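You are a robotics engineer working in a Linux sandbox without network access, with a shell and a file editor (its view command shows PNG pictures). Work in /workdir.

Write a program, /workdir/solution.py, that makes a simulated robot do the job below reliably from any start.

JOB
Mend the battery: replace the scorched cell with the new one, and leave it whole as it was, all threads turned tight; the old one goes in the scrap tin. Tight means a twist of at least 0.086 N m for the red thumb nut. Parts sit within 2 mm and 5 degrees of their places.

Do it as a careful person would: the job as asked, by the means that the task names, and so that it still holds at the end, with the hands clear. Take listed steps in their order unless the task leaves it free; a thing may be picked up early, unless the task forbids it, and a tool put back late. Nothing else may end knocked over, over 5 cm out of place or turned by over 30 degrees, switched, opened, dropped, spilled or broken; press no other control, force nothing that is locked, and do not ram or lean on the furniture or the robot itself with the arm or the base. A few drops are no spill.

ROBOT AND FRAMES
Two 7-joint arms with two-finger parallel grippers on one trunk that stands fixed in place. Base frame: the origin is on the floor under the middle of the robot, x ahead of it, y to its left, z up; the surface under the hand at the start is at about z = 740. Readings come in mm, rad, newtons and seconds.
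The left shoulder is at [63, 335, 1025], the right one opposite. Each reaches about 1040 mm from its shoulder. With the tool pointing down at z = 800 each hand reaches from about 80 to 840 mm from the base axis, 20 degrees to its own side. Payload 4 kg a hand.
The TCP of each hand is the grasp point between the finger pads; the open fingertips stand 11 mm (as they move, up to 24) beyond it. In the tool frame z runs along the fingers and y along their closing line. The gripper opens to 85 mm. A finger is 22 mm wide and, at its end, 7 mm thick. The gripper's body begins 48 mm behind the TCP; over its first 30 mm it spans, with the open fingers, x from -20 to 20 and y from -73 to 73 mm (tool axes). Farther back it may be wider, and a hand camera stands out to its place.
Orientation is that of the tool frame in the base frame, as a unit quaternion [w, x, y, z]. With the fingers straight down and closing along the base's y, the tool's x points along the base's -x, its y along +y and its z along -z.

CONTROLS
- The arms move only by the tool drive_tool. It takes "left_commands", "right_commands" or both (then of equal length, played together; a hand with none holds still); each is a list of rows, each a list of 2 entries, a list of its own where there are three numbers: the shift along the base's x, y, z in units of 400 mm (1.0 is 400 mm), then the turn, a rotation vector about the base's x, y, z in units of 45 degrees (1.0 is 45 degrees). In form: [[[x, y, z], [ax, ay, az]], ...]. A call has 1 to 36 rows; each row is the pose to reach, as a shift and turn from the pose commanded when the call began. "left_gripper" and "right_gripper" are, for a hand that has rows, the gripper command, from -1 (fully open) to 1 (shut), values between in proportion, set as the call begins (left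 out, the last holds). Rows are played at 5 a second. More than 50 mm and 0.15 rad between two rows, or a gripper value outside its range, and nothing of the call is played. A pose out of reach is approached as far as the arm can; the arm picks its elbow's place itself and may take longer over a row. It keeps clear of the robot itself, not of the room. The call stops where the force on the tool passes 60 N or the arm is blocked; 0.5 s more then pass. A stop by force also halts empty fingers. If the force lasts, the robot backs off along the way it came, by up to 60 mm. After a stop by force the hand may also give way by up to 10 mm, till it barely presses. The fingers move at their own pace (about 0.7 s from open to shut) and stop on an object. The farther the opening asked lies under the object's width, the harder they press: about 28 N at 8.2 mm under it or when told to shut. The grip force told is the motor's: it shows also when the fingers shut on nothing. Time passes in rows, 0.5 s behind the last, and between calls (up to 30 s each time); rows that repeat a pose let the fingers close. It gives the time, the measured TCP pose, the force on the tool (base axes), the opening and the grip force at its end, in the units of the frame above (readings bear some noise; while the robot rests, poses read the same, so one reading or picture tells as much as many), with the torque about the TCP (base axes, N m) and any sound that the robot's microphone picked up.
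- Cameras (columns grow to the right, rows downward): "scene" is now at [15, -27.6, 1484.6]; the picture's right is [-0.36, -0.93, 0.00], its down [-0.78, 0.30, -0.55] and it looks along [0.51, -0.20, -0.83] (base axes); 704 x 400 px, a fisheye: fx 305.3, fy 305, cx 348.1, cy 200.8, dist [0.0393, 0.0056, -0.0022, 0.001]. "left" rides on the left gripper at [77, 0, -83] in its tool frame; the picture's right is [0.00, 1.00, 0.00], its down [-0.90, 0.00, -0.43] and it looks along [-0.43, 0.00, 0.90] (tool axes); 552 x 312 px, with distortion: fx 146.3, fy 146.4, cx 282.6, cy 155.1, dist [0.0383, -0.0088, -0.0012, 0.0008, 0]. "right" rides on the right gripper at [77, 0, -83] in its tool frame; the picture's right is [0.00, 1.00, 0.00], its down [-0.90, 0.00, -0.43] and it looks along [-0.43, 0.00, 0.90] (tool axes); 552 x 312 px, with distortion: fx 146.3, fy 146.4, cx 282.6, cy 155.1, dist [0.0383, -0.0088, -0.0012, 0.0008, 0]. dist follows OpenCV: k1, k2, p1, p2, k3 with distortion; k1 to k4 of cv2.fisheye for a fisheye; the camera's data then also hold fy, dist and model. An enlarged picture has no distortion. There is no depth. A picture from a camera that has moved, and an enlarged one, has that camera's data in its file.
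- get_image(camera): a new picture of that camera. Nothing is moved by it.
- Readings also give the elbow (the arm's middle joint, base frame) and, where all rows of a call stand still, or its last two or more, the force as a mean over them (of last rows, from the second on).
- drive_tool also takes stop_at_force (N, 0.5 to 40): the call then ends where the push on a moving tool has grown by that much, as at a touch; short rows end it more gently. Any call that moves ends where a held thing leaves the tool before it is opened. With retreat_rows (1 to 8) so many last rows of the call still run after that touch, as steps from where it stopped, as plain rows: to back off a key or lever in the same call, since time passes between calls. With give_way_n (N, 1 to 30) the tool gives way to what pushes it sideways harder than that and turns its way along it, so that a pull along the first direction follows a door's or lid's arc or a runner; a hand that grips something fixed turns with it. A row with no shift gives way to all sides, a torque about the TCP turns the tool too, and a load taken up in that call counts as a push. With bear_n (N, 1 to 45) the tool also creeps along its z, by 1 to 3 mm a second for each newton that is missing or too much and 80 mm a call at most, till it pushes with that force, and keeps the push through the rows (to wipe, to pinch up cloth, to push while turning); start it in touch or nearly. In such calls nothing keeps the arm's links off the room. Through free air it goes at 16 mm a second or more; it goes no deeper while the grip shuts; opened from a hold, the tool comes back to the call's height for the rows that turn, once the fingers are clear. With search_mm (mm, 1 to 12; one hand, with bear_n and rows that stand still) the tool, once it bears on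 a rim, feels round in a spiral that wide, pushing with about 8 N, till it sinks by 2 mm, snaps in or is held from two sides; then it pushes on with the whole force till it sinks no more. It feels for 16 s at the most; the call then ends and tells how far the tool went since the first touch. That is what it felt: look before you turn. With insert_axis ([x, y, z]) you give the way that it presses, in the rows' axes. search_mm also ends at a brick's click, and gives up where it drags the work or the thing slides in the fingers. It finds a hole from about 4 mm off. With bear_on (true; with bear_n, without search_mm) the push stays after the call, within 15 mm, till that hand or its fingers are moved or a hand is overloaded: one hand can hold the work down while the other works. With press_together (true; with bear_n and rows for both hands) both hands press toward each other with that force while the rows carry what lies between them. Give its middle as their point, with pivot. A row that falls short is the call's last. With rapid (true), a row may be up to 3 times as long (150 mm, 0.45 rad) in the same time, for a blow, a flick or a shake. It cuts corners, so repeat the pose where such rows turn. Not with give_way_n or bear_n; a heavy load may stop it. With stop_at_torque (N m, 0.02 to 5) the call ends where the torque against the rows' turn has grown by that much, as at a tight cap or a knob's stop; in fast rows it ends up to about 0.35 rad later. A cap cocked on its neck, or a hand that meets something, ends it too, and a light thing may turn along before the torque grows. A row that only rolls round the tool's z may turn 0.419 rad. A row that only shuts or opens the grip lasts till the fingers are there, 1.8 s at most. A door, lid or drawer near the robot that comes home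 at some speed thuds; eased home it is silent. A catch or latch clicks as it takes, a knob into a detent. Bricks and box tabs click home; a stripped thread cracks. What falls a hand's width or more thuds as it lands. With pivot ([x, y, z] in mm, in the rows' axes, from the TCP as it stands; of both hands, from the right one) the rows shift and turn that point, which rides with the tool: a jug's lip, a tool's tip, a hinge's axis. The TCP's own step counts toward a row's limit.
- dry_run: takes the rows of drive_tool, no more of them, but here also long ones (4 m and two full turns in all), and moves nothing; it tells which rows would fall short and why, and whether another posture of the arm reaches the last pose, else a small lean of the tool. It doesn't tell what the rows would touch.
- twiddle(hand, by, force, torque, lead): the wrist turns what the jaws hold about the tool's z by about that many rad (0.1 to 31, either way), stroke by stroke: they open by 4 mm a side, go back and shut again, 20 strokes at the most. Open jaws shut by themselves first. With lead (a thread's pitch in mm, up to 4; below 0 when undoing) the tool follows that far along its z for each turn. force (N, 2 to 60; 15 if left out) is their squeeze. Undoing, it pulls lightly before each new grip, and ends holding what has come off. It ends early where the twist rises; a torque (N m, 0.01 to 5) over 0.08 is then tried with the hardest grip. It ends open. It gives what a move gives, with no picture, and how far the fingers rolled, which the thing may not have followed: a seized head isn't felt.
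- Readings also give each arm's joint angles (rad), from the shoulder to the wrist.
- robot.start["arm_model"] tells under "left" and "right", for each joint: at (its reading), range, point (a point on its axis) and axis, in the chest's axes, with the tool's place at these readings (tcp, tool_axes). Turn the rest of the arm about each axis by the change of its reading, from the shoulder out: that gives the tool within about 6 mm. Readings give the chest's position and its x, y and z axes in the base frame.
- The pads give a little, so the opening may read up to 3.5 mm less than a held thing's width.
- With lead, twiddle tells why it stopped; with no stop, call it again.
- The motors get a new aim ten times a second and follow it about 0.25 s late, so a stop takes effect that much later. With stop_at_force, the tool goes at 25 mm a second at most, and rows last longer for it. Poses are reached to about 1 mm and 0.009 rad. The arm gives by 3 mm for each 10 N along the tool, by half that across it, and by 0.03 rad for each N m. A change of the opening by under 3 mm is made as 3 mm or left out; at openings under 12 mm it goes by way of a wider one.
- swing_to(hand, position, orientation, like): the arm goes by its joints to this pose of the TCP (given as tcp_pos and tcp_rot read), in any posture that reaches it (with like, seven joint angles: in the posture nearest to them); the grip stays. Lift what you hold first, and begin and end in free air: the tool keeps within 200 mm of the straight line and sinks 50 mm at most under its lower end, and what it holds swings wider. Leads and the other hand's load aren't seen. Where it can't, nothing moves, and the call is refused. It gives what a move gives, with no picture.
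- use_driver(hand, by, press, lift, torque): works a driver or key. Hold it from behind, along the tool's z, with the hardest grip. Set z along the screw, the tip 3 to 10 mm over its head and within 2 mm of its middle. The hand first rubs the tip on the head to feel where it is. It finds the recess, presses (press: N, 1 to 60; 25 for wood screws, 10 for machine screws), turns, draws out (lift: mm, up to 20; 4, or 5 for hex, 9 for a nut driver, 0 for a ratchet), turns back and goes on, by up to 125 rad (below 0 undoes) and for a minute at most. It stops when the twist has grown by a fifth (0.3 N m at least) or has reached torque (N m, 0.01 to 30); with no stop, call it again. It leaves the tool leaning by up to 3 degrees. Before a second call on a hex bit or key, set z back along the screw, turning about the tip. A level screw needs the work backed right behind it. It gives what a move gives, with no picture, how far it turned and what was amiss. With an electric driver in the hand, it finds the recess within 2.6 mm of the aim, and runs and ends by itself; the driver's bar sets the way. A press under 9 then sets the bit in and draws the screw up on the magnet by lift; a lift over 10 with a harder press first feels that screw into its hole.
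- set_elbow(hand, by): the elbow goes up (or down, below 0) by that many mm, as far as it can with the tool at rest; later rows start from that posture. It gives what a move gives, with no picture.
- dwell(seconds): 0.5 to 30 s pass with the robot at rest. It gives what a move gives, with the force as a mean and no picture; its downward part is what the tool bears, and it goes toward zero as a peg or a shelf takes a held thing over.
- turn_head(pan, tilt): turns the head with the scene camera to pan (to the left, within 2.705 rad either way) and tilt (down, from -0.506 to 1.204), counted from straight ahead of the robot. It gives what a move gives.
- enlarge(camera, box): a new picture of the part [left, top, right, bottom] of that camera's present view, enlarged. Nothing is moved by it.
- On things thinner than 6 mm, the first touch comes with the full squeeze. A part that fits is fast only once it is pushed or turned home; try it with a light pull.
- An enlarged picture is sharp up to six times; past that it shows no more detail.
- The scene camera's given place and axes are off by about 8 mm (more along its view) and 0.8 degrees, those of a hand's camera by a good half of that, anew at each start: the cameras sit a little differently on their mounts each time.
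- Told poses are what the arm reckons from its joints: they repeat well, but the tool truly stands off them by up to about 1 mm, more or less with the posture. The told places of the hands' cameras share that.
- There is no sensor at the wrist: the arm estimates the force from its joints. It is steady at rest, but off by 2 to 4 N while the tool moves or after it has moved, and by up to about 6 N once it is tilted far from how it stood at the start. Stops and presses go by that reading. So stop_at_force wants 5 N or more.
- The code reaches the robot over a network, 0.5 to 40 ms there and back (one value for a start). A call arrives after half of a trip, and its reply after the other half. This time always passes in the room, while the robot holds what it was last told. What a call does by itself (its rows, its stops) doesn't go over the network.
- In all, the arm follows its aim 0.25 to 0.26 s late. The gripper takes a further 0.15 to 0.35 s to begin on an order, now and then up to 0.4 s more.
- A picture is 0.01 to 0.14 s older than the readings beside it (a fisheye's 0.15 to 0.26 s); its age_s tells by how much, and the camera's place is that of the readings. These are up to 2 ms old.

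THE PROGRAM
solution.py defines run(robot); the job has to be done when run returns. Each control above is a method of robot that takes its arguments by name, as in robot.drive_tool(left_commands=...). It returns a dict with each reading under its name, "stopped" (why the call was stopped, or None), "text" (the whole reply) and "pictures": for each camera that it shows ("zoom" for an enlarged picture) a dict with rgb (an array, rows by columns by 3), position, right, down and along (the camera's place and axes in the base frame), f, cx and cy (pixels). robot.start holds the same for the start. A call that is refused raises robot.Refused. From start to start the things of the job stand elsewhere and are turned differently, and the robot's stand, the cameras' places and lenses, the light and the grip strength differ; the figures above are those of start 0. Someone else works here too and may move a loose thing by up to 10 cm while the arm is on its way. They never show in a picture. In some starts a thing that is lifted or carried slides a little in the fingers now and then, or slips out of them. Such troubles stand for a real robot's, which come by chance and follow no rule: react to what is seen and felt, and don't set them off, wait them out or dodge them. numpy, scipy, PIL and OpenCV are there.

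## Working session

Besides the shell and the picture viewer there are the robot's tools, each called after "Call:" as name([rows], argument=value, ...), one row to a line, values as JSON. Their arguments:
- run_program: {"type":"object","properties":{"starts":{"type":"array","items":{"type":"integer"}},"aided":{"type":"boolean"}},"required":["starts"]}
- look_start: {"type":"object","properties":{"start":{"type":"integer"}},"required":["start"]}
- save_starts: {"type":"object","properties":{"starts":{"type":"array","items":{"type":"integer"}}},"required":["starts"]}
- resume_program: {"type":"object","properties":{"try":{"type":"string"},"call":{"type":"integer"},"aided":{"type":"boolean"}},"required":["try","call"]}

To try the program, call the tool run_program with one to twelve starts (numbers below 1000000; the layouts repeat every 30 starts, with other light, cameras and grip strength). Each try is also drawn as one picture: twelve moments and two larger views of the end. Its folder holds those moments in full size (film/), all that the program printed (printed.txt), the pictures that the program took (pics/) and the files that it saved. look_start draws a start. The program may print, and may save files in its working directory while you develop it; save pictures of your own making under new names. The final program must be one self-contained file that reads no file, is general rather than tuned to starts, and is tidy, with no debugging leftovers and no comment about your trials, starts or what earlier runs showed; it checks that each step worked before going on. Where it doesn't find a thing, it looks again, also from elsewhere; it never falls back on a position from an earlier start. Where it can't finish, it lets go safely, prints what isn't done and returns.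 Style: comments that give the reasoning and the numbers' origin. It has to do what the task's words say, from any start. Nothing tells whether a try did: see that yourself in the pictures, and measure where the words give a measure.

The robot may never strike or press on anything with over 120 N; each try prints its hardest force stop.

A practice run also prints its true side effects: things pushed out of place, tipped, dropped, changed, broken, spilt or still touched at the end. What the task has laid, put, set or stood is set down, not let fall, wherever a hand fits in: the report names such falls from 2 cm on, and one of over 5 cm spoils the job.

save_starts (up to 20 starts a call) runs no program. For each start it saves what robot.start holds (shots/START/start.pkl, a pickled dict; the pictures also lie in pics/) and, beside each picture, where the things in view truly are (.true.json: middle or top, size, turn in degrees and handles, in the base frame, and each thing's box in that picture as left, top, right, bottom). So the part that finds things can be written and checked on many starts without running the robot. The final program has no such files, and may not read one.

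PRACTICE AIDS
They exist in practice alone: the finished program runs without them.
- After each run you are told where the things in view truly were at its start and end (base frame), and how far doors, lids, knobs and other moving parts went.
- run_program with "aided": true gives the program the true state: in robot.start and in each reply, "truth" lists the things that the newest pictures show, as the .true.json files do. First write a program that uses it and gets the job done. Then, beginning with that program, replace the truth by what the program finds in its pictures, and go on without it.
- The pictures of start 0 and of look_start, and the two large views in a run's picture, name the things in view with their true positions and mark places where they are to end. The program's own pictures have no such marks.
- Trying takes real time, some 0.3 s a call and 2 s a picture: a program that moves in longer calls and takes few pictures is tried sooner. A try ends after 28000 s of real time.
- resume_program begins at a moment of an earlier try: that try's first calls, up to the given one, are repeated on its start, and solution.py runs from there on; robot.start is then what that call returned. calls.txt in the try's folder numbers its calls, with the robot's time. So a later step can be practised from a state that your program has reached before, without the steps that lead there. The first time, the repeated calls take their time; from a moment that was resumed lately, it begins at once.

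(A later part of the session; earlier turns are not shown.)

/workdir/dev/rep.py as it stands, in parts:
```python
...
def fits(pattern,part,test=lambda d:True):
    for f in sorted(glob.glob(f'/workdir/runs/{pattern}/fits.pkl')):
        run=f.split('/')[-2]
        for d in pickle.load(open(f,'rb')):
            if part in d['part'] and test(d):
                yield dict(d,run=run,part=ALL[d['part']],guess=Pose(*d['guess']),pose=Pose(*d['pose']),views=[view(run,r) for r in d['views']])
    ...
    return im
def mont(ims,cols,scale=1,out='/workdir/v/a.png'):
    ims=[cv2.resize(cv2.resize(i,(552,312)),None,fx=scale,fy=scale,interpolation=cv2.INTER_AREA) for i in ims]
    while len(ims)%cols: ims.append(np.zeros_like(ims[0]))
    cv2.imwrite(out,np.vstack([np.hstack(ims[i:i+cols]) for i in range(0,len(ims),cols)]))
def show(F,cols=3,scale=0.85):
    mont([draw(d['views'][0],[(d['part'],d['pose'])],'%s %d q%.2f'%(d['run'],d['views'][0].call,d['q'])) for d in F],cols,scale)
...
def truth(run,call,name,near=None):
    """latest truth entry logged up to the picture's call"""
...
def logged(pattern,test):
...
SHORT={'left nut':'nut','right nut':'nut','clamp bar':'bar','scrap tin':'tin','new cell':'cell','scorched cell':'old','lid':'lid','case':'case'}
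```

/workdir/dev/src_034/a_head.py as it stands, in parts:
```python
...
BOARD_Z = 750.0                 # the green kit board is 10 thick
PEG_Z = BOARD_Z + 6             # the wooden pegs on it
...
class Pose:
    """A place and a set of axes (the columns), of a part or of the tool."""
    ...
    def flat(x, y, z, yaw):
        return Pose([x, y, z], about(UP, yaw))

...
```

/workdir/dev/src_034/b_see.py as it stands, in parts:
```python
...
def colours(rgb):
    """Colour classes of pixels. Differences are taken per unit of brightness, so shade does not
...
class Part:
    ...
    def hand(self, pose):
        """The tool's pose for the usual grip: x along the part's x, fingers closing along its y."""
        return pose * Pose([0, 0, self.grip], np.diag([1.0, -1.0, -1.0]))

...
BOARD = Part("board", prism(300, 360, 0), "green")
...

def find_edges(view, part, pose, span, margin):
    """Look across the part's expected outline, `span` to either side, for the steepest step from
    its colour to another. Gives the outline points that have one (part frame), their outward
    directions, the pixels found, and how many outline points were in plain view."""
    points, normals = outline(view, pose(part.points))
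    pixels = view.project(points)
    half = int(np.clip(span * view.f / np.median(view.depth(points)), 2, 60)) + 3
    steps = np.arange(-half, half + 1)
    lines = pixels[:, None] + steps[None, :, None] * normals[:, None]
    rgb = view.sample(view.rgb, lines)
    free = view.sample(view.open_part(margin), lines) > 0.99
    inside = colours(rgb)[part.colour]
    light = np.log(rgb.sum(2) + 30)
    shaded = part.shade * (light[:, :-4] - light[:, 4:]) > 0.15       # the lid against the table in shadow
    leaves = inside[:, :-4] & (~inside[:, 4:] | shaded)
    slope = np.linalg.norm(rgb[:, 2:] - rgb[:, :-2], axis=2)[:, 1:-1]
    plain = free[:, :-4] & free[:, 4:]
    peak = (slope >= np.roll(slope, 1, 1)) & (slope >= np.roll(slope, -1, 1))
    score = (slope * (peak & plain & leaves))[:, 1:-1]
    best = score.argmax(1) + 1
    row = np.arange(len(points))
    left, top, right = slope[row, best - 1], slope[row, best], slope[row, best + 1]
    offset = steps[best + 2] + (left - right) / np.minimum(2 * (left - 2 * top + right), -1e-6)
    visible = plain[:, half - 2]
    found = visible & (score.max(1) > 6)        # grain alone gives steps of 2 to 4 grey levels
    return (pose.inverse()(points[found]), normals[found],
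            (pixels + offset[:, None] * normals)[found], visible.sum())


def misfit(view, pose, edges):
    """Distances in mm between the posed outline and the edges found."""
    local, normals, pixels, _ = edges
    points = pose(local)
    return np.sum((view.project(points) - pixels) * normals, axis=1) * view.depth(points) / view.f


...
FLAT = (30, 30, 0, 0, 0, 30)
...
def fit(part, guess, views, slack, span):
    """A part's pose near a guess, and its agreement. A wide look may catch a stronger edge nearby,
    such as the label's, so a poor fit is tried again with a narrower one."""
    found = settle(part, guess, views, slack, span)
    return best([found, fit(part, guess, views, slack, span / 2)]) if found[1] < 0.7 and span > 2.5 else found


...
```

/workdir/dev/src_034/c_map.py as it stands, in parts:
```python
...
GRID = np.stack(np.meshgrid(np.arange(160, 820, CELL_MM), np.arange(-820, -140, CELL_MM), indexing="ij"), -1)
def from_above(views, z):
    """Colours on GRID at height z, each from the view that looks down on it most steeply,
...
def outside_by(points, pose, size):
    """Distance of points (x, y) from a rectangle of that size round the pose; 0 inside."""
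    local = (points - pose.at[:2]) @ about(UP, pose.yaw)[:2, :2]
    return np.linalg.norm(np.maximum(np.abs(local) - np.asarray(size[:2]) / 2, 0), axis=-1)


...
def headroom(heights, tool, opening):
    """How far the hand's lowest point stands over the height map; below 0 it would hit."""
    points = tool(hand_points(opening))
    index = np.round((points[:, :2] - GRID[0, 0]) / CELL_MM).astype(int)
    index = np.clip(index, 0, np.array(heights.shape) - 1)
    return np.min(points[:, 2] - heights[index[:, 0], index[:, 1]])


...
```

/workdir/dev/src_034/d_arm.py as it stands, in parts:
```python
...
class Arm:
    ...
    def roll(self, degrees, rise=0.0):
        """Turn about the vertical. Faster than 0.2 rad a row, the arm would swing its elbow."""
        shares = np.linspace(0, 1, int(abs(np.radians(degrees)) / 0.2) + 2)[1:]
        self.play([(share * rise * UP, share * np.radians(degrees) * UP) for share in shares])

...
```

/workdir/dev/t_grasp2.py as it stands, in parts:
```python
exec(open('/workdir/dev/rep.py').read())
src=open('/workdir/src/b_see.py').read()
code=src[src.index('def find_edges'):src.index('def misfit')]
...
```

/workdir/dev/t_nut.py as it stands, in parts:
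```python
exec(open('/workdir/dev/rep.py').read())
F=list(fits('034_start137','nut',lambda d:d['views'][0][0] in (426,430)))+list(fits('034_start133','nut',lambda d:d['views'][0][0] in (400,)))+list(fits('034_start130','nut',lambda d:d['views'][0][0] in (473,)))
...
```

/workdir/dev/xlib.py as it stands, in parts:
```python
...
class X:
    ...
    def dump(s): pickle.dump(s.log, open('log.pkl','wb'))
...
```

```bash
cd /workdir && cat > /tmp/pegs.py <<'E'
exec(open('/workdir/dev/rep.py').read())
def pegmask(part,pose,v,m):
    rgb,seen=from_above([v],PEG_Z)
    return rgb,seen&colours(rgb)['grey']&(outside_by(GRID,pose,part.size)>m)
ims=[];out=[]
for name in ('nut','bar'):
  for d in fits('03[34]*',name,lambda d:d['span']==12 and d['q']>0.3 and abs(d['pose'][0][2]-750)<3):
    part,pose,v=d['part'],d['pose'],d['views'][0]
    board=list(logged(d['run'],lambda e:e['part'] is BOARD))[-1]['pose']
    res=[]
    for m in (0,2,3,4):
        rgb,pegs=pegmask(part,pose,v,m); pegs&=outside_by(GRID,board,BOARD.size-8)==0
        h=np.full(pegs.shape,BOARD_Z); h[pegs]=PEG_Z
        G=[(t,0) for t in range(-90,90,30)] if name=='nut' else [(0,s) for s in (0,-6,6,-14,14,-22,22)]
        ok=[min(headroom(h,part.hand(pose*Pose.flat(s,0,0,t)),o) for o in (part.width,part.width+13))>0 for t,s in G]
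        res.append(''.join('.' if k else 'X' for k in ok))
    print(d['run'],v.call,name,'q%.2f'%d['q'],*res)
    i,j=np.round((pose.at[:2]-GRID[0,0])/2).astype(int)
    rgb,pegs=pegmask(part,pose,v,0)
    im=rgb[i-22:i+23,j-22:j+23,::-1].clip(0,255).astype(np.uint8).copy(); im=cv2.resize(im,None,fx=3,fy=3,interpolation=cv2.INTER_NEAREST)
    for a,b in np.argwhere(pegs[i-22:i+23,j-22:j+23]): im[3*a+1,3*b+1]=(255,0,255)
    cv2.putText(im,'%s %d'%(d['run'][-3:],v.call),(2,12),cv2.FONT_HERSHEY_SIMPLEX,0.4,(0,255,255),1); ims.append(im)
while len(ims)%11: ims.append(np.zeros_like(ims[0]))
cv2.imwrite('/workdir/v/a.png',np.vstack([np.hstack(ims[i:i+11]) for i in range(0,len(ims),11)]))
E
python3 /tmp/pegs.py
```

```text
033_start120 453 nut q0.43 .X.XXX .X...X .X...X ......
033_start120 543 nut q0.49 XXX.XX XXX... ...... ......
033_start120 699 nut q0.42 XX.XXX XX...X XX...X ......
033_start120 803 nut q0.59 XX.XXX XX.... XX.... ......
033_start120 903 nut q0.60 XX..XX XX.... ...... ......
033_start121 390 nut q0.45 XX..XX XX..XX XX...X ......
033_start121 469 nut q0.36 XXX..X ...... ...... ......
033_start121 471 nut q0.47 XX..XX X...XX ...... ......
033_start122 456 nut q0.79 XXXXXX ...... ...... ......
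033_start122 537 nut q0.75 XXXXXX XX..XX .X...X ......
033_start123 385 nut q0.43 XX..XX XX..XX XX..XX X....X
033_start123 464 nut q0.47 XXXXXX XX...X XX...X XX...X
033_start124 432 nut q0.71 XX.XX. XX.... XX.... ......
033_start124 512 nut q0.67 .X.X.X .X...X .X...X ......
033_start125 421 nut q0.69 XXXXXX XXX... ...... ......
033_start125 502 nut q0.50 XXXXXX X..... ...... ......
033_start126 385 nut q0.76 X.XXX. X.X... X.X... ......
033_start126 465 nut q0.68 XX...X XX...X XX...X ......
033_start127 388 nut q0.53 XX.XXX XX..XX XX..XX X...XX
033_start127 468 nut q0.72 XX.X.X X....X ...... ......
033_start128 404 nut q0.76 XX...X XX...X XX...X ......
033_start128 484 nut q0.78 XXXXXX .XX... ...... ......
033_start129 405 nut q0.38 XXXXXX XX..XX XX..XX XX..XX
033_start129 407 nut q0.39 XXXXXX XX..XX XX..XX XX..XX
033_start129 409 nut q0.39 XXXXXX XX..XX XX..XX XX..XX
033_start129 415 nut q0.69 XX..XX XX...X XX...X ......
033_start129 495 nut q0.68 XX.XXX XX...X XX...X ......
034_start120 395 nut q0.41 .....X ...... ...... ......
034_start120 474 nut q0.54 X.X.XX ...... ...... ......
034_start130 393 nut q0.73 X..XXX ...... ...... ......
034_start130 473 nut q0.49 ...X.. ...... ...... ......
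034_start130 487 nut q0.68 .XXXXX .X...X .X...X ......
034_start131 394 nut q0.72 XX.XXX ...... ...... ......
034_start131 473 nut q0.72 XXXX.X XX...X ...... ......
034_start132 418 nut q0.48 XXXX.X .XX... ...... ......
034_start132 497 nut q0.62 XXXX.X XX...X .X...X .X...X
034_start133 400 nut q0.62 X.XXX. ..XXX. ..XXX. ..XXX.
034_start133 408 nut q0.62 XXXXXX ..XXX. ..XXX. ..XXX.
034_start133 417 nut q0.63 XXXXX. ..XXX. ..XXX. ..XXX.
034_start133 425 nut q0.60 XXXXX. ..XXX. ..XXX. ..XXX.
034_start133 433 nut q0.65 ..XXXX ..XXXX ..XXX. ..XXX.
034_start134 400 nut q0.51 XX...X ...... ...... ......
034_start134 479 nut q0.64 XX...X XX...X XX...X ......
034_start135 393 nut q0.69 .XXX.. .XX... ...... ......
034_start135 473 nut q0.68 XX...X XX...X XX...X ......
034_start136 430 nut q0.75 XXXXXX XX...X XX...X ......
034_start136 523 nut q0.84 XXXXXX XXX.XX XXX.XX XXX.XX
034_start137 424 nut q0.39 XXXXXX XXX.XX XXX.XX XXX.XX
034_start137 426 nut q0.42 XXXXXX XXX.XX XXX.XX XXX.XX
034_start137 434 nut q0.51 XXXXXX XXX.XX XXX.XX XXX.XX
034_start137 442 nut q0.45 XXXXXX XXX.XX XXX.XX XXX.XX
034_start137 520 nut q0.51 XXXX.X X..... X..... X.....
034_start138 392 nut q0.79 XXXXXX XX...X X....X ......
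034_start138 484 nut q0.57 XXXX.X XX...X XX...X ......
033_start120 402 bar q1.00 XXXXXXX ....... ....... .......
033_start121 349 bar q1.00 XXXXXXX ....... ....... .......
033_start122 409 bar q1.00 XXXXXXX ....... ....... .......
033_start123 344 bar q1.00 XXXXXXX ....... ....... .......
033_start124 390 bar q1.00 XXXXXXX ....... ....... .......
033_start125 379 bar q1.00 XXXXXXX ....... ....... .......
033_start126 344 bar q1.00 XXXXXXX ....... ....... .......
033_start127 347 bar q1.00 XXXXXXX ....... ....... .......
033_start128 363 bar q1.00 XXXXXXX ....... ....... .......
033_start129 349 bar q1.00 XXXXXXX ....... ....... .......
033_start129 357 bar q1.00 XXXXXXX ....... ....... .......
033_start129 365 bar q1.00 XXXXXXX ....... ....... .......
034_start120 346 bar q1.00 XXXXXXX ....... ....... .......
034_start130 344 bar q1.00 XXXXXXX ....... ....... .......
034_start131 345 bar q1.00 XXXXXXX ....... ....... .......
034_start132 369 bar q1.00 XXXXXXX ....... ....... .......
034_start133 344 bar q1.00 XXXXXXX ....... ....... .......
034_start134 351 bar q1.00 XXXXXXX ....... ....... .......
034_start135 344 bar q1.00 XXXXXXX ....... ....... .......
034_start136 381 bar q1.00 XXXXXXX ....... ....... .......
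034_start137 375 bar q1.00 XXXXXXX ....... ....... .......
034_start138 343 bar q1.00 XXXXXXX ....... ....... .......
```

View /workdir/v/a.png

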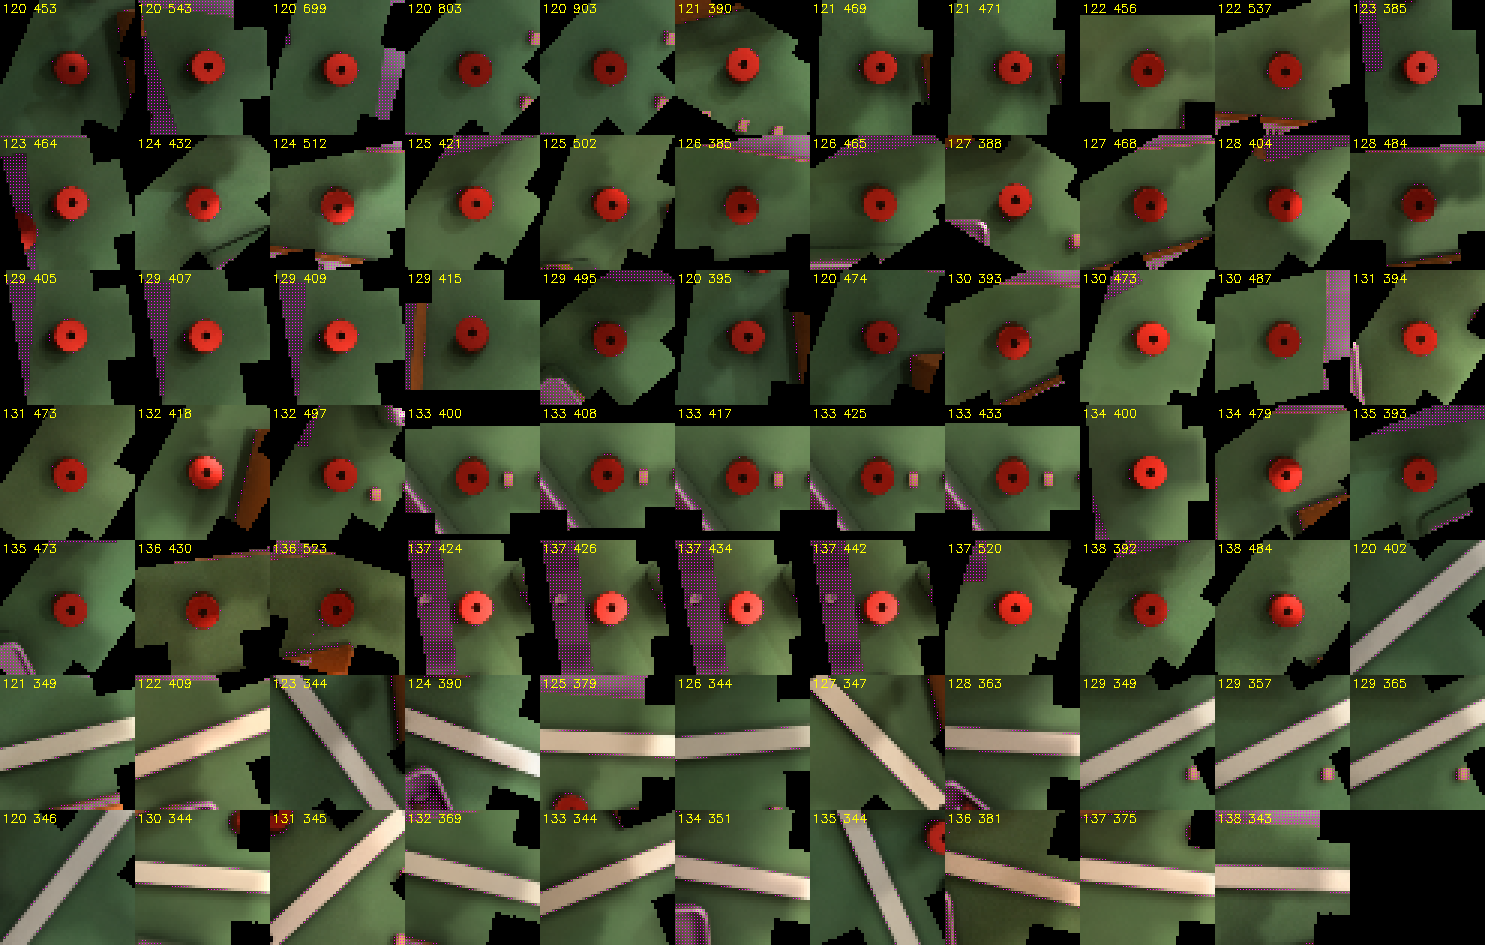

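```bash
cd /workdir && cat > /tmp/pegs2.py <<'E'
exec(open('/workdir/dev/rep.py').read())
from scipy.ndimage import binary_opening
from collections import Counter
cnt=Counter()
for name in ('nut','bar','new cell'):
  for d in fits('03[0-4]*',name,lambda d:d['span']==12 and d['q']>0.3 and abs(d['pose'][0][2]-(759 if 'cell' in name else 750))<3):
    part,pose,v=d['part'],d['pose'],d['views'][0]
    board=list(logged(d['run'],lambda e:e['part'] is BOARD))[-1]['pose']
    res=[]
    rgb,seen=from_above([v],PEG_Z)
    for m,k in ((0,1),(0,2),(2,2),(0,3)):
        pegs=seen&colours(rgb)['grey']&(outside_by(GRID,pose,part.size)>m)&(outside_by(GRID,board,BOARD.size-8)==0)
        pegs=binary_opening(pegs,np.ones((k,k)))
        h=np.full(pegs.shape,BOARD_Z); h[pegs]=PEG_Z
        G=[(t,0) for t in range(-90,90,30)] if name=='nut' else [(0,s) for s in (0,-6,6,-14,14,-22,22)]
        ok=[min(headroom(h,part.hand(pose*Pose.flat(s,0,0,t)),o) for o in (part.width,part.width+13))>0 for t,s in G]
        res.append(''.join('.' if k else 'X' for k in ok))
    key=(name,*res[(0 if 'cell' in name else 1):])
    if cnt[key]==0: print(d['run'],v.call,*key)
    cnt[key]+=1
print([(k,n) for k,n in cnt.items() if n>3])
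E
python3 /tmp/pegs2.py
```

```text
030_start62 417 nut XXX.XX XXX.XX ......
030_start62 496 nut ...... ...... ......
030_start77 386 nut XXX.XX XXX.XX XXX.XX
030_start88 470 nut .XXXX. .XXXX. .XXXX.
032_start118 455 nut XX...X XX...X XX...X
032_start99 495 nut X....X X....X X....X
033_start127 388 nut X...XX X...XX X...XX
033_start129 405 nut XX..XX XX..XX XX..XX
034_start132 497 nut .X...X .X...X .X...X
034_start133 400 nut ..XXX. ..XXX. ..XXX.
034_start137 520 nut X..... X..... X.....
030_start62 376 bar ....... ....... .......
030_start83 348 bar ...X.X. ...X.X. ...X.X.
030_start62 27 new cell XXXXXX. XXXXXX. XXXXXX. XXXXXX.
030_start62 319 new cell XXXXX.X XXXXX.X XXXXX.X XXXXX.X
030_start62 340 new cell ....X.X ....... ....... .......
030_start65 29 new cell XXXXXXX XXX.X.X XXX.X.X XXX.X.X
030_start65 311 new cell XXXXXXX XXXX.X. XXXX.X. XXXX.X.
030_start65 330 new cell ......X ....... ....... .......
030_start71 309 new cell ...XXX. ....... ....... .......
030_start77 27 new cell .....X. ....... ....... .......
030_start78 27 new cell X.X.X.X ....... ....... .......
030_start82 27 new cell ....... ....... ....... .......
030_start85 27 new cell XXXXXXX XXXXXXX XXXXXXX XXXXXXX
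030_start85 312 new cell X.X.X.X X.X.X.X X.X.X.X X.X.X.X
030_start86 27 new cell ...X.X. ....... ....... .......
030_start86 311 new cell ....X.. ....... ....... .......
030_start88 308 new cell XX.XXXX ....... ....... .......
031_start92 27 new cell XXXXXXX XXXXXX. XXXXXX. XXXXX..
031_start97 28 new cell .XXXXXX .XXXXXX .XXXXXX .X.XXXX
032_start97 354 new cell .XXXXXX .XXXXXX .XXXXXX .XXXXXX
032_start97 368 new cell XXXX.X. XXXX.X. XXXX.X. XXXX.X.
032_start97 372 new cell ...XXXX ....X.X ....X.X .......
032_start97 376 new cell ....X.X ....X.X ....X.X .......
033_start120 28 new cell XX.X.X. XX.X.X. XX.X.X. XX.X.X.
033_start120 32 new cell XX.X.X. XX.X.X. XX.X.X. .X.X.X.
033_start122 28 new cell XXXXXX. XXXXXX. XXXXXX. XXX.X..
033_start122 238 new cell XXXXXX. XXXXX.. XXXXX.. ....X..
033_start122 353 new cell XXXXXXX XXXXX.X XXXXX.X XXX.X.X
033_start125 28 new cell XXX.X.X XXX.X.X XXX.X.X XXX.X.X
033_start125 328 new cell .X.XXXX ....... ....... .......
033_start127 28 new cell .XXXXXX .XXXXXX .X.XXXX .X.XXXX
033_start128 27 new cell ...X.X. ...X.X. ...X.X. ...X.X.
033_start128 307 new cell ....X.X ....X.X ....X.X ....X.X
034_start120 28 new cell XX.XXXX XX.X.X. XX.X.X. XX.X.X.
034_start120 309 new cell XX.X.XX XX.X.X. XX.X.X. XX.X.X.
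034_start130 27 new cell .....XX ......X ......X ......X
034_start131 309 new cell ...XXXX ....... ....... .......
034_start132 311 new cell XXXXX.X XXX.X.X XXX.X.X XXX.X.X
034_start133 27 new cell ....X.X ......X ......X ......X
034_start134 28 new cell XX.X.X. ....... ....... .......
034_start135 27 new cell .....XX .....X. .....X. .....X.
034_start135 308 new cell ...X.XX ...X.X. ...X.X. ...X.X.
034_start136 27 new cell XXXXXXX ....... ....... .......
034_start136 237 new cell XXXXX.X ....... ....... .......
034_start136 344 new cell .XXXXXX ....... ....... .......
[(('nut', '......', '......', '......'), 80), (('nut', 'XXX.XX', 'XXX.XX', 'XXX.XX'), 6), (('nut', '..XXX.', '..XXX.', '..XXX.'), 5), (('bar', '.......', '.......', '.......'), 45), (('new cell', '....X.X', '.......', '.......', '.......'), 29), (('new cell', 'XXXXXXX', 'XXXX.X.', 'XXXX.X.', 'XXXX.X.'), 8), (('new cell', '.....X.', '.......', '.......', '.......'), 6), (('new cell', '.......', '.......', '.......', '.......'), 10), (('new cell', 'XXXXXXX', 'XXXXXXX', 'XXXXXXX', 'XXXXXXX'), 4)]
```

```bash
cd /workdir && cat > /tmp/nq.py <<'E'
exec(open('/workdir/dev/rep.py').read())
rows=[]
for f in sorted(glob.glob('/workdir/runs/0[23]*/fits.pkl')):
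    run=f.split('/')[-2]
    try: D=pickle.load(open(f,'rb'))
    except Exception: continue
    for d in D:
        if 'nut' in d['part'] and tuple(d['slack'])==FLAT and d['span'] in (12,4):
            call=d['views'][0][0]; at=d['pose'][0]
            t=truth(run,call,'nut',at)
            err=np.linalg.norm(t[:2]-at[:2]) if t is not None else 999
            rows.append((d['span'],at[2]<755,err,d['q'],run,call))
for span in (12,4):
  for low in (True,False):
    R=[r for r in rows if r[0]==span and r[1]==low]
    good=sorted(r[3] for r in R if r[2]<2.5); bad=sorted([(round(r[3],2),round(r[2]),r[4],r[5]) for r in R if r[2]>=2.5],reverse=True)
    print('span',span,'board' if low else 'case',len(good),'good low',np.round(good[:14],2),'\n   bad',len(bad),bad[:14])
E
python3 /tmp/nq.py
```

```text
span 12 board 115 good low [0.19 0.22 0.29 0.31 0.31 0.32 0.33 0.33 0.35 0.35 0.36 0.37 0.37 0.37] 
   bad 13 [(np.float64(0.57), 3, '029_start5', 155), (np.float64(0.52), 3, '029_start5', 135), (np.float64(0.43), 170, '030_start85', 483), (np.float64(0.41), 196, '030_start85', 487), (np.float64(0.4), 172, '030_start85', 483), (np.float64(0.36), 192, '030_start85', 485), (np.float64(0.0), 196, '030_start85', 502), (np.float64(0.0), 99, '029_start5', 149), (np.float64(0.0), 99, '029_start5', 149), (np.float64(0.0), 93, '030_start85', 477), (np.float64(0.0), 73, '034_start130', 481), (np.float64(0.0), 65, '034_start133', 393), (np.float64(0.0), 57, '033_start122', 450)]
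span 12 case 166 good low [0.39 0.41 0.46 0.48 0.48 0.48 0.49 0.5  0.51 0.51 0.51 0.52 0.52 0.52] 
   bad 16 [(np.float64(0.88), 3, '028_start28', 132), (np.float64(0.86), 3, '027_start28', 132), (np.float64(0.84), 3, '028_start28', 202), (np.float64(0.78), 3, '028_start28', 187), (np.float64(0.76), 3, '028_start28', 171), (np.float64(0.42), 4, '029_start7', 253), (np.float64(0.39), 3, '029_start8', 252), (np.float64(0.28), 4, '029_start28', 131), (np.float64(0.0), 123, '028_start25', 315), (np.float64(0.0), 123, '028_start25', 307), (np.float64(0.0), 123, '028_start25', 299), (np.float64(0.0), 104, '027_start28', 180), (np.float64(0.0), 103, '027_start28', 204), (np.float64(0.0), 103, '027_start28', 188)]
span 4 board 83 good low [0.21 0.24 0.42 0.48 0.48 0.52 0.58 0.64 0.64 0.65 0.71 0.71 0.73 0.73] 
   bad 3 [(np.float64(0.0), 99, '029_start5', 141), (np.float64(0.0), 93, '030_start85', 473), (np.float64(0.0), 73, '034_start130', 477)]
span 4 case 2722 good low [0.47 0.57 0.57 0.58 0.58 0.6  0.61 0.62 0.62 0.62 0.62 0.63 0.63 0.63] 
   bad 3 [(np.float64(0.51), 3, '028_start28', 192), (np.float64(0.5), 4, '028_start28', 177), (np.float64(0.46), 4, '028_start28', 207)]
```

```bash
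cd /workdir && cat > /tmp/nq2.py <<'E'
exec(open('/workdir/dev/rep.py').read())
F=[d for d in fits('0[23]*','nut',lambda d:d['span']==12 and tuple(d['slack'])==FLAT and 0.1<d['q']<0.38 and d['pose'][0][2]<755)]
print([(d['run'],d['views'][0].call,round(d['q'],2)) for d in F])
seen=set();G=[]
for d in sorted(F,key=lambda d:d['q']):
    if d['run'] not in seen: seen.add(d['run']); G.append(d)
show(G[:9],3,0.9)
E
python3 /tmp/nq2.py
```

```text
[('030_start65', 487, np.float64(0.35)), ('030_start65', 489, np.float64(0.33)), ('030_start65', 491, np.float64(0.32)), ('030_start82', 386, np.float64(0.33)), ('030_start82', 388, np.float64(0.31)), ('030_start82', 390, np.float64(0.29)), ('030_start85', 485, np.float64(0.36)), ('030_start86', 391, np.float64(0.37)), ('030_start86', 393, np.float64(0.37)), ('030_start86', 395, np.float64(0.37)), ('030_start87', 404, np.float64(0.31)), ('030_start87', 406, np.float64(0.37)), ('030_start87', 408, np.float64(0.35)), ('030_start88', 464, np.float64(0.19)), ('032_start91', 535, np.float64(0.22)), ('033_start121', 469, np.float64(0.36))]
```

View /workdir/v/a.png

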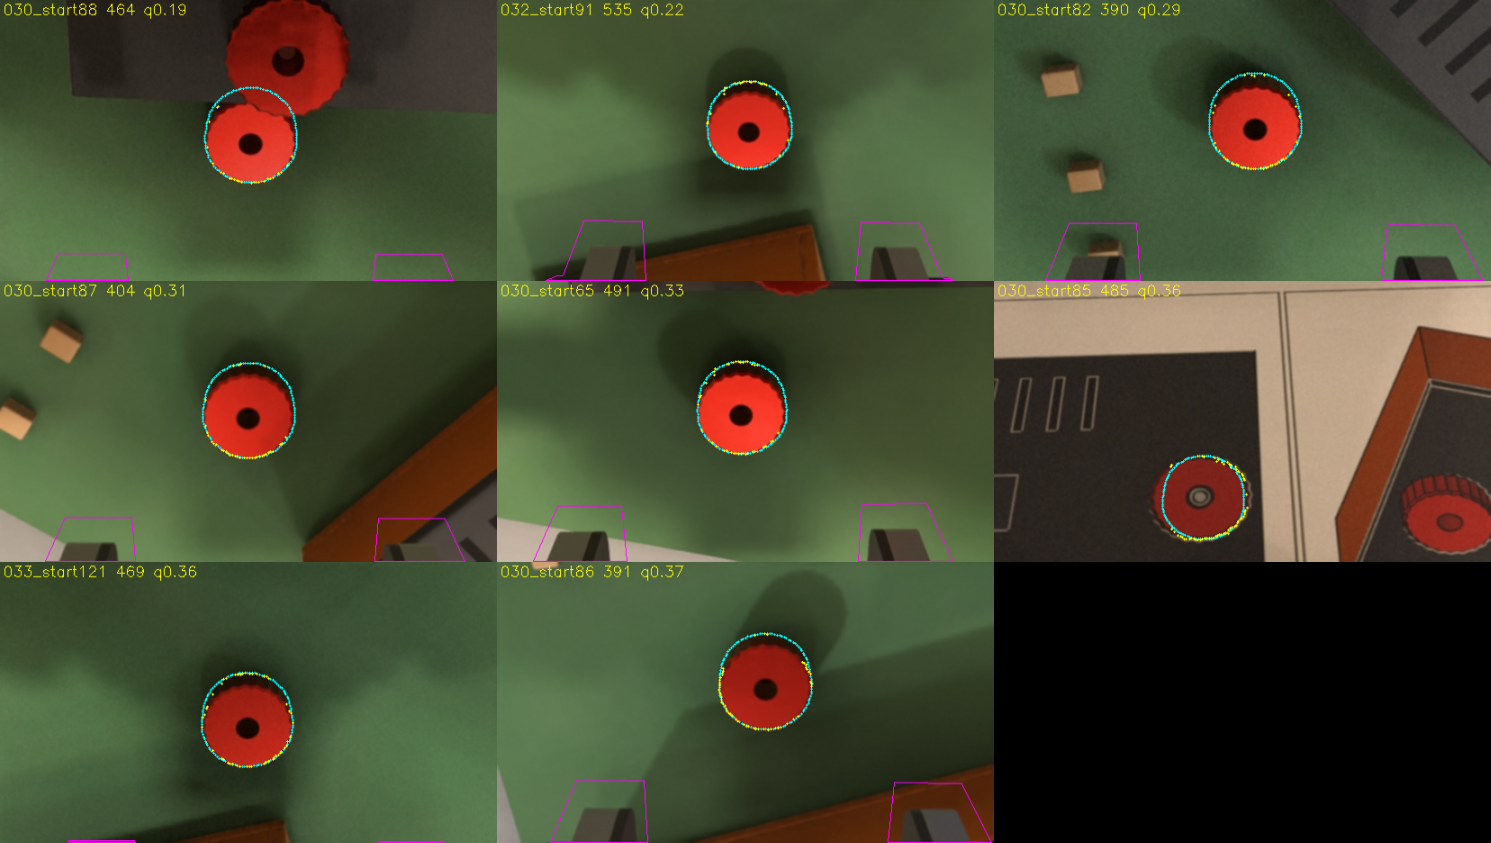

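```bash
cd /workdir && nproc && cat > /tmp/far.py <<'E'
import sys
from multiprocessing import Pool
exec(open('/workdir/dev/rep.py').read())
src=open('/workdir/src/b_see.py').read()
fe=src[src.index('def find_edges'):src.index('def misfit')]
FE={0:fe}
for k in (2,3): FE[k]=fe.replace('(~inside[:, 4:] | shaded)','(~(inside & np.roll(inside, -%d, 1))[:, 4:] | shaded)'%k)
def work(run):
    out=[]
    n=0
    for d in fits(run,''):
        part=d['part']
        if part is BOARD: continue
        n+=1
        if 'nut' in part.name and d['span']==4 and d['pose'].at[2]>755 and n%6: continue
        res=[]
        for k in FE:
            exec(FE[k],globals())
            p,q=fit(part,d['guess'],d['views'],d['slack'],d['span']); res.append((p.at,p.yaw,q))
        t=truth(run,d['views'][0].call,SHORT.get(part.name,'nut'),d['pose'].at)
        out.append((run,d['views'][0].call,part.name.split()[-1],d['span'],tuple(d['slack']),res,t))
    return out
runs=[f.split('/')[-2] for f in sorted(glob.glob('/workdir/runs/03[0234]*/fits.pkl'))]
cv2.setNumThreads(1)
with Pool(4) as P: R=sum(P.map(work,runs,1),[])
pickle.dump(R,open('/tmp/far.pkl','wb')); print(len(R))
E
time OMP_NUM_THREADS=1 OPENBLAS_NUM_THREADS=1 python3 /tmp/far.py
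```

```text
2
2162
real	2m54.508s
user	5m38.454s
sys	0m2.649s
```

```bash
cd /workdir && cat > /tmp/far2.py <<'E'
import pickle,numpy as np
from collections import defaultdict
R=pickle.load(open('/tmp/far.pkl','rb'))
G=defaultdict(list)
for run,call,name,span,slack,res,t in R:
    z=res[0][0][2]
    G[(name,span,slack,'low' if z<755 and name=='nut' else '')].append((run,call,res,t))
for key,L in sorted(G.items()):
    good=[r for r in L if r[3] is not None and np.linalg.norm(r[3][:2]-r[2][0][0][:2])<3]
    bad=[r for r in L if not(r[3] is not None and np.linalg.norm(r[3][:2]-r[2][0][0][:2])<3)]
    print(key,len(good),len(bad))
    for k in range(3):
        if good:
            q=np.array([r[2][k][2] for r in good]); e=np.array([np.linalg.norm(r[3][:2]-r[2][k][0][:2]) for r in good]); ch=np.array([np.linalg.norm(r[2][0][0]-r[2][k][0]) for r in good])
            print('    q min %.2f p10 %.2f med %.2f | err rms %.2f max %.1f | change max %.1f'%(q.min(),np.percentile(q,10),np.median(q),np.sqrt((e**2).mean()),e.max(),ch.max()),'| bad',np.round(sorted([r[2][k][2] for r in bad],reverse=True)[:4],2))
E
python3 /tmp/far2.py
```

```text
('bar', 4, (30, 30, 0, 0, 0, 30), '') 41 0
    q min 0.98 p10 1.00 med 1.00 | err rms 1.07 max 2.5 | change max 0.0 | bad []
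    q min 0.98 p10 1.00 med 1.00 | err rms 1.07 max 2.5 | change max 0.0 | bad []
    q min 0.98 p10 1.00 med 1.00 | err rms 1.07 max 2.5 | change max 0.0 | bad []
('bar', 12, (30, 30, 0, 0, 0, 30), '') 53 1
    q min 0.95 p10 0.99 med 1.00 | err rms 1.02 max 2.2 | change max 0.0 | bad [0.63]
    q min 0.95 p10 0.99 med 1.00 | err rms 1.02 max 2.2 | change max 0.0 | bad [0.63]
    q min 0.97 p10 0.99 med 1.00 | err rms 1.02 max 2.2 | change max 0.0 | bad [0.66]
('case', 8, (30, 30, 0, 0, 0, 30), '') 38 0
    q min 0.79 p10 0.82 med 0.87 | err rms 0.98 max 1.7 | change max 0.0 | bad []
    q min 0.79 p10 0.84 med 0.90 | err rms 0.98 max 1.7 | change max 0.0 | bad []
    q min 0.79 p10 0.84 med 0.90 | err rms 0.98 max 1.7 | change max 0.0 | bad []
('case', 12, (30, 30, 0, 0, 0, 30), '') 191 0
    q min 0.61 p10 0.77 med 0.95 | err rms 0.97 max 2.0 | change max 0.0 | bad []
    q min 0.71 p10 0.85 med 0.97 | err rms 0.99 max 2.1 | change max 1.3 | bad []
    q min 0.71 p10 0.85 med 0.97 | err rms 0.99 max 2.1 | change max 1.3 | bad []
('cell', 4, (30, 30, 0, 0, 0, 30), '') 49 1
    q min 0.50 p10 0.68 med 0.81 | err rms 1.15 max 2.2 | change max 0.0 | bad [0.17]
    q min 0.49 p10 0.68 med 0.80 | err rms 1.18 max 2.3 | change max 0.8 | bad [0.18]
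    q min 0.50 p10 0.68 med 0.81 | err rms 1.18 max 2.3 | change max 0.8 | bad [0.21]
('cell', 8, (30, 30, 10, 0, 10, 30), '') 88 5
    q min 0.73 p10 0.79 med 0.83 | err rms 1.18 max 2.8 | change max 0.0 | bad [0.83 0.8  0.8  0.75]
    q min 0.73 p10 0.77 med 0.83 | err rms 1.63 max 5.3 | change max 4.9 | bad [0.85 0.81 0.8  0.73]
    q min 0.73 p10 0.76 med 0.83 | err rms 1.87 max 5.3 | change max 5.0 | bad [0.84 0.82 0.81 0.74]
('cell', 12, (30, 30, 0, 0, 0, 30), '') 87 7
    q min 0.47 p10 0.81 med 0.84 | err rms 1.12 max 2.9 | change max 0.0 | bad [0.9  0.78 0.76 0.73]
    q min 0.53 p10 0.78 med 0.84 | err rms 2.04 max 5.7 | change max 6.0 | bad [0.93 0.85 0.84 0.83]
    q min 0.51 p10 0.75 med 0.83 | err rms 2.87 max 6.8 | change max 6.4 | bad [0.92 0.84 0.78 0.75]
('lid', 4, (30, 30, 0, 0, 0, 30), '') 53 6
    q min 0.60 p10 0.71 med 0.91 | err rms 1.23 max 2.5 | change max 0.0 | bad [0.97 0.97 0.94 0.93]
    q min 0.60 p10 0.71 med 0.91 | err rms 1.26 max 2.5 | change max 1.1 | bad [0.99 0.97 0.95 0.94]
    q min 0.60 p10 0.72 med 0.91 | err rms 1.26 max 2.5 | change max 1.1 | bad [0.97 0.97 0.96 0.94]
('lid', 6, (30, 30, 0, 0, 0, 30), '') 147 1
    q min 0.69 p10 0.92 med 1.00 | err rms 1.00 max 2.6 | change max 0.0 | bad [0.97]
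    q min 0.69 p10 0.94 med 1.00 | err rms 1.01 max 2.6 | change max 1.4 | bad [0.97]
    q min 0.69 p10 0.92 med 1.00 | err rms 1.11 max 4.7 | change max 4.7 | bad [0.97]
('lid', 8, (0, 1, 10, 0, 0, 0), '') 36 3
    q min 0.20 p10 0.55 med 0.91 | err rms 1.06 max 2.6 | change max 0.0 | bad [0.67 0.67 0.19]
    q min 0.21 p10 0.55 med 0.91 | err rms 1.04 max 2.6 | change max 1.0 | bad [0.67 0.67 0.19]
    q min 0.21 p10 0.55 med 0.91 | err rms 1.04 max 2.6 | change max 1.0 | bad [0.67 0.67 0.19]
('lid', 8, (10, 1, 10, 0, 10, 1), '') 15 0
    q min 0.75 p10 0.86 med 0.93 | err rms 1.52 max 2.8 | change max 0.0 | bad []
    q min 0.79 p10 0.88 med 0.96 | err rms 1.53 max 2.8 | change max 0.2 | bad []
    q min 0.82 p10 0.87 med 0.95 | err rms 1.52 max 2.8 | change max 0.1 | bad []
('lid', 12, (30, 30, 0, 0, 0, 30), '') 254 66
    q min 0.35 p10 0.74 med 0.88 | err rms 1.07 max 2.9 | change max 0.0 | bad [0.92 0.81 0.72 0.62]
    q min 0.44 p10 0.75 med 0.90 | err rms 1.40 max 12.7 | change max 14.5 | bad [0.92 0.83 0.7  0.63]
    q min 0.46 p10 0.77 med 0.89 | err rms 1.14 max 4.3 | change max 4.2 | bad [0.92 0.83 0.7  0.63]
('lid', 12, (30, 30, 10, 10, 10, 30), '') 1 0
    q min 0.90 p10 0.90 med 0.90 | err rms 0.71 max 0.7 | change max 0.0 | bad []
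    q min 0.90 p10 0.90 med 0.90 | err rms 0.71 max 0.7 | change max 0.0 | bad []
    q min 0.90 p10 0.90 med 0.90 | err rms 0.71 max 0.7 | change max 0.0 | bad []
('lid', 14, (30, 30, 0, 0, 0, 30), '') 11 27
    q min 0.44 p10 0.45 med 0.65 | err rms 1.80 max 2.9 | change max 0.0 | bad [0.91 0.87 0.81 0.75]
    q min 0.46 p10 0.49 med 0.68 | err rms 1.94 max 4.0 | change max 2.6 | bad [0.91 0.87 0.82 0.75]
    q min 0.46 p10 0.49 med 0.68 | err rms 1.94 max 4.0 | change max 2.6 | bad [0.91 0.87 0.82 0.75]
('nut', 4, (30, 30, 0, 0, 0, 30), '') 312 0
    q min 0.58 p10 0.76 med 0.88 | err rms 0.89 max 2.0 | change max 0.0 | bad []
    q min 0.71 p10 0.87 med 0.92 | err rms 0.89 max 2.0 | change max 0.1 | bad []
    q min 0.70 p10 0.84 med 0.89 | err rms 0.89 max 2.0 | change max 0.1 | bad []
('nut', 4, (30, 30, 0, 0, 0, 30), 'low') 75 2
    q min 0.21 p10 0.65 med 0.81 | err rms 1.05 max 2.1 | change max 0.0 | bad [0. 0.]
    q min 0.25 p10 0.74 med 0.82 | err rms 1.06 max 2.1 | change max 0.4 | bad [0. 0.]
    q min 0.23 p10 0.72 med 0.80 | err rms 1.05 max 2.1 | change max 0.4 | bad [0. 0.]
('nut', 8, (0, 1, 10, 0, 0, 0), '') 121 0
    q min 0.32 p10 0.58 med 0.98 | err rms 1.10 max 2.2 | change max 0.0 | bad []
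    q min 0.32 p10 0.59 med 0.98 | err rms 1.10 max 2.2 | change max 0.2 | bad []
    q min 0.32 p10 0.59 med 0.98 | err rms 1.10 max 2.3 | change max 0.3 | bad []
('nut', 8, (0, 1, 10, 0, 0, 0), 'low') 3 0
    q min 0.98 p10 0.99 med 1.00 | err rms 1.55 max 1.9 | change max 0.0 | bad []
    q min 0.98 p10 0.99 med 1.00 | err rms 1.55 max 1.9 | change max 0.0 | bad []
    q min 0.98 p10 0.99 med 1.00 | err rms 1.55 max 1.9 | change max 0.0 | bad []
('nut', 12, (30, 30, 0, 0, 0, 30), '') 76 0
    q min 0.41 p10 0.53 med 0.70 | err rms 0.94 max 1.8 | change max 0.0 | bad []
    q min 0.81 p10 0.86 med 0.89 | err rms 0.94 max 1.9 | change max 0.1 | bad []
    q min 0.82 p10 0.84 med 0.88 | err rms 0.94 max 1.8 | change max 0.1 | bad []
('nut', 12, (30, 30, 0, 0, 0, 30), 'low') 105 9
    q min 0.21 p10 0.38 med 0.57 | err rms 1.04 max 1.9 | change max 0.0 | bad [0.43 0.42 0.41 0.36]
    q min 0.44 p10 0.55 med 0.67 | err rms 1.05 max 1.9 | change max 0.3 | bad [0.56 0.54 0.52 0.46]
    q min 0.45 p10 0.55 med 0.67 | err rms 1.05 max 1.9 | change max 0.2 | bad [0.59 0.57 0.5  0.46]
('stud', 3, (30, 30, 0, 0, 0, 30), '') 101 3
    q min 0.00 p10 0.00 med 0.98 | err rms 1.38 max 2.8 | change max 0.0 | bad [0.18 0.18 0.16]
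    q min 0.00 p10 0.00 med 0.98 | err rms 1.38 max 2.8 | change max 0.0 | bad [0.18 0.18 0.16]
    q min 0.00 p10 0.00 med 0.98 | err rms 1.41 max 3.0 | change max 2.1 | bad [0.19 0.16 0.09]
('tin', 12, (30, 30, 0, 0, 0, 30), '') 152 22
    q min 0.22 p10 0.33 med 0.56 | err rms 1.34 max 2.8 | change max 0.0 | bad [0.7  0.69 0.67 0.67]
    q min 0.24 p10 0.37 med 0.64 | err rms 1.98 max 6.7 | change max 6.7 | bad [0.72 0.7  0.7  0.67]
    q min 0.32 p10 0.38 med 0.63 | err rms 2.45 max 7.5 | change max 6.8 | bad [0.72 0.72 0.7  0.68]
```

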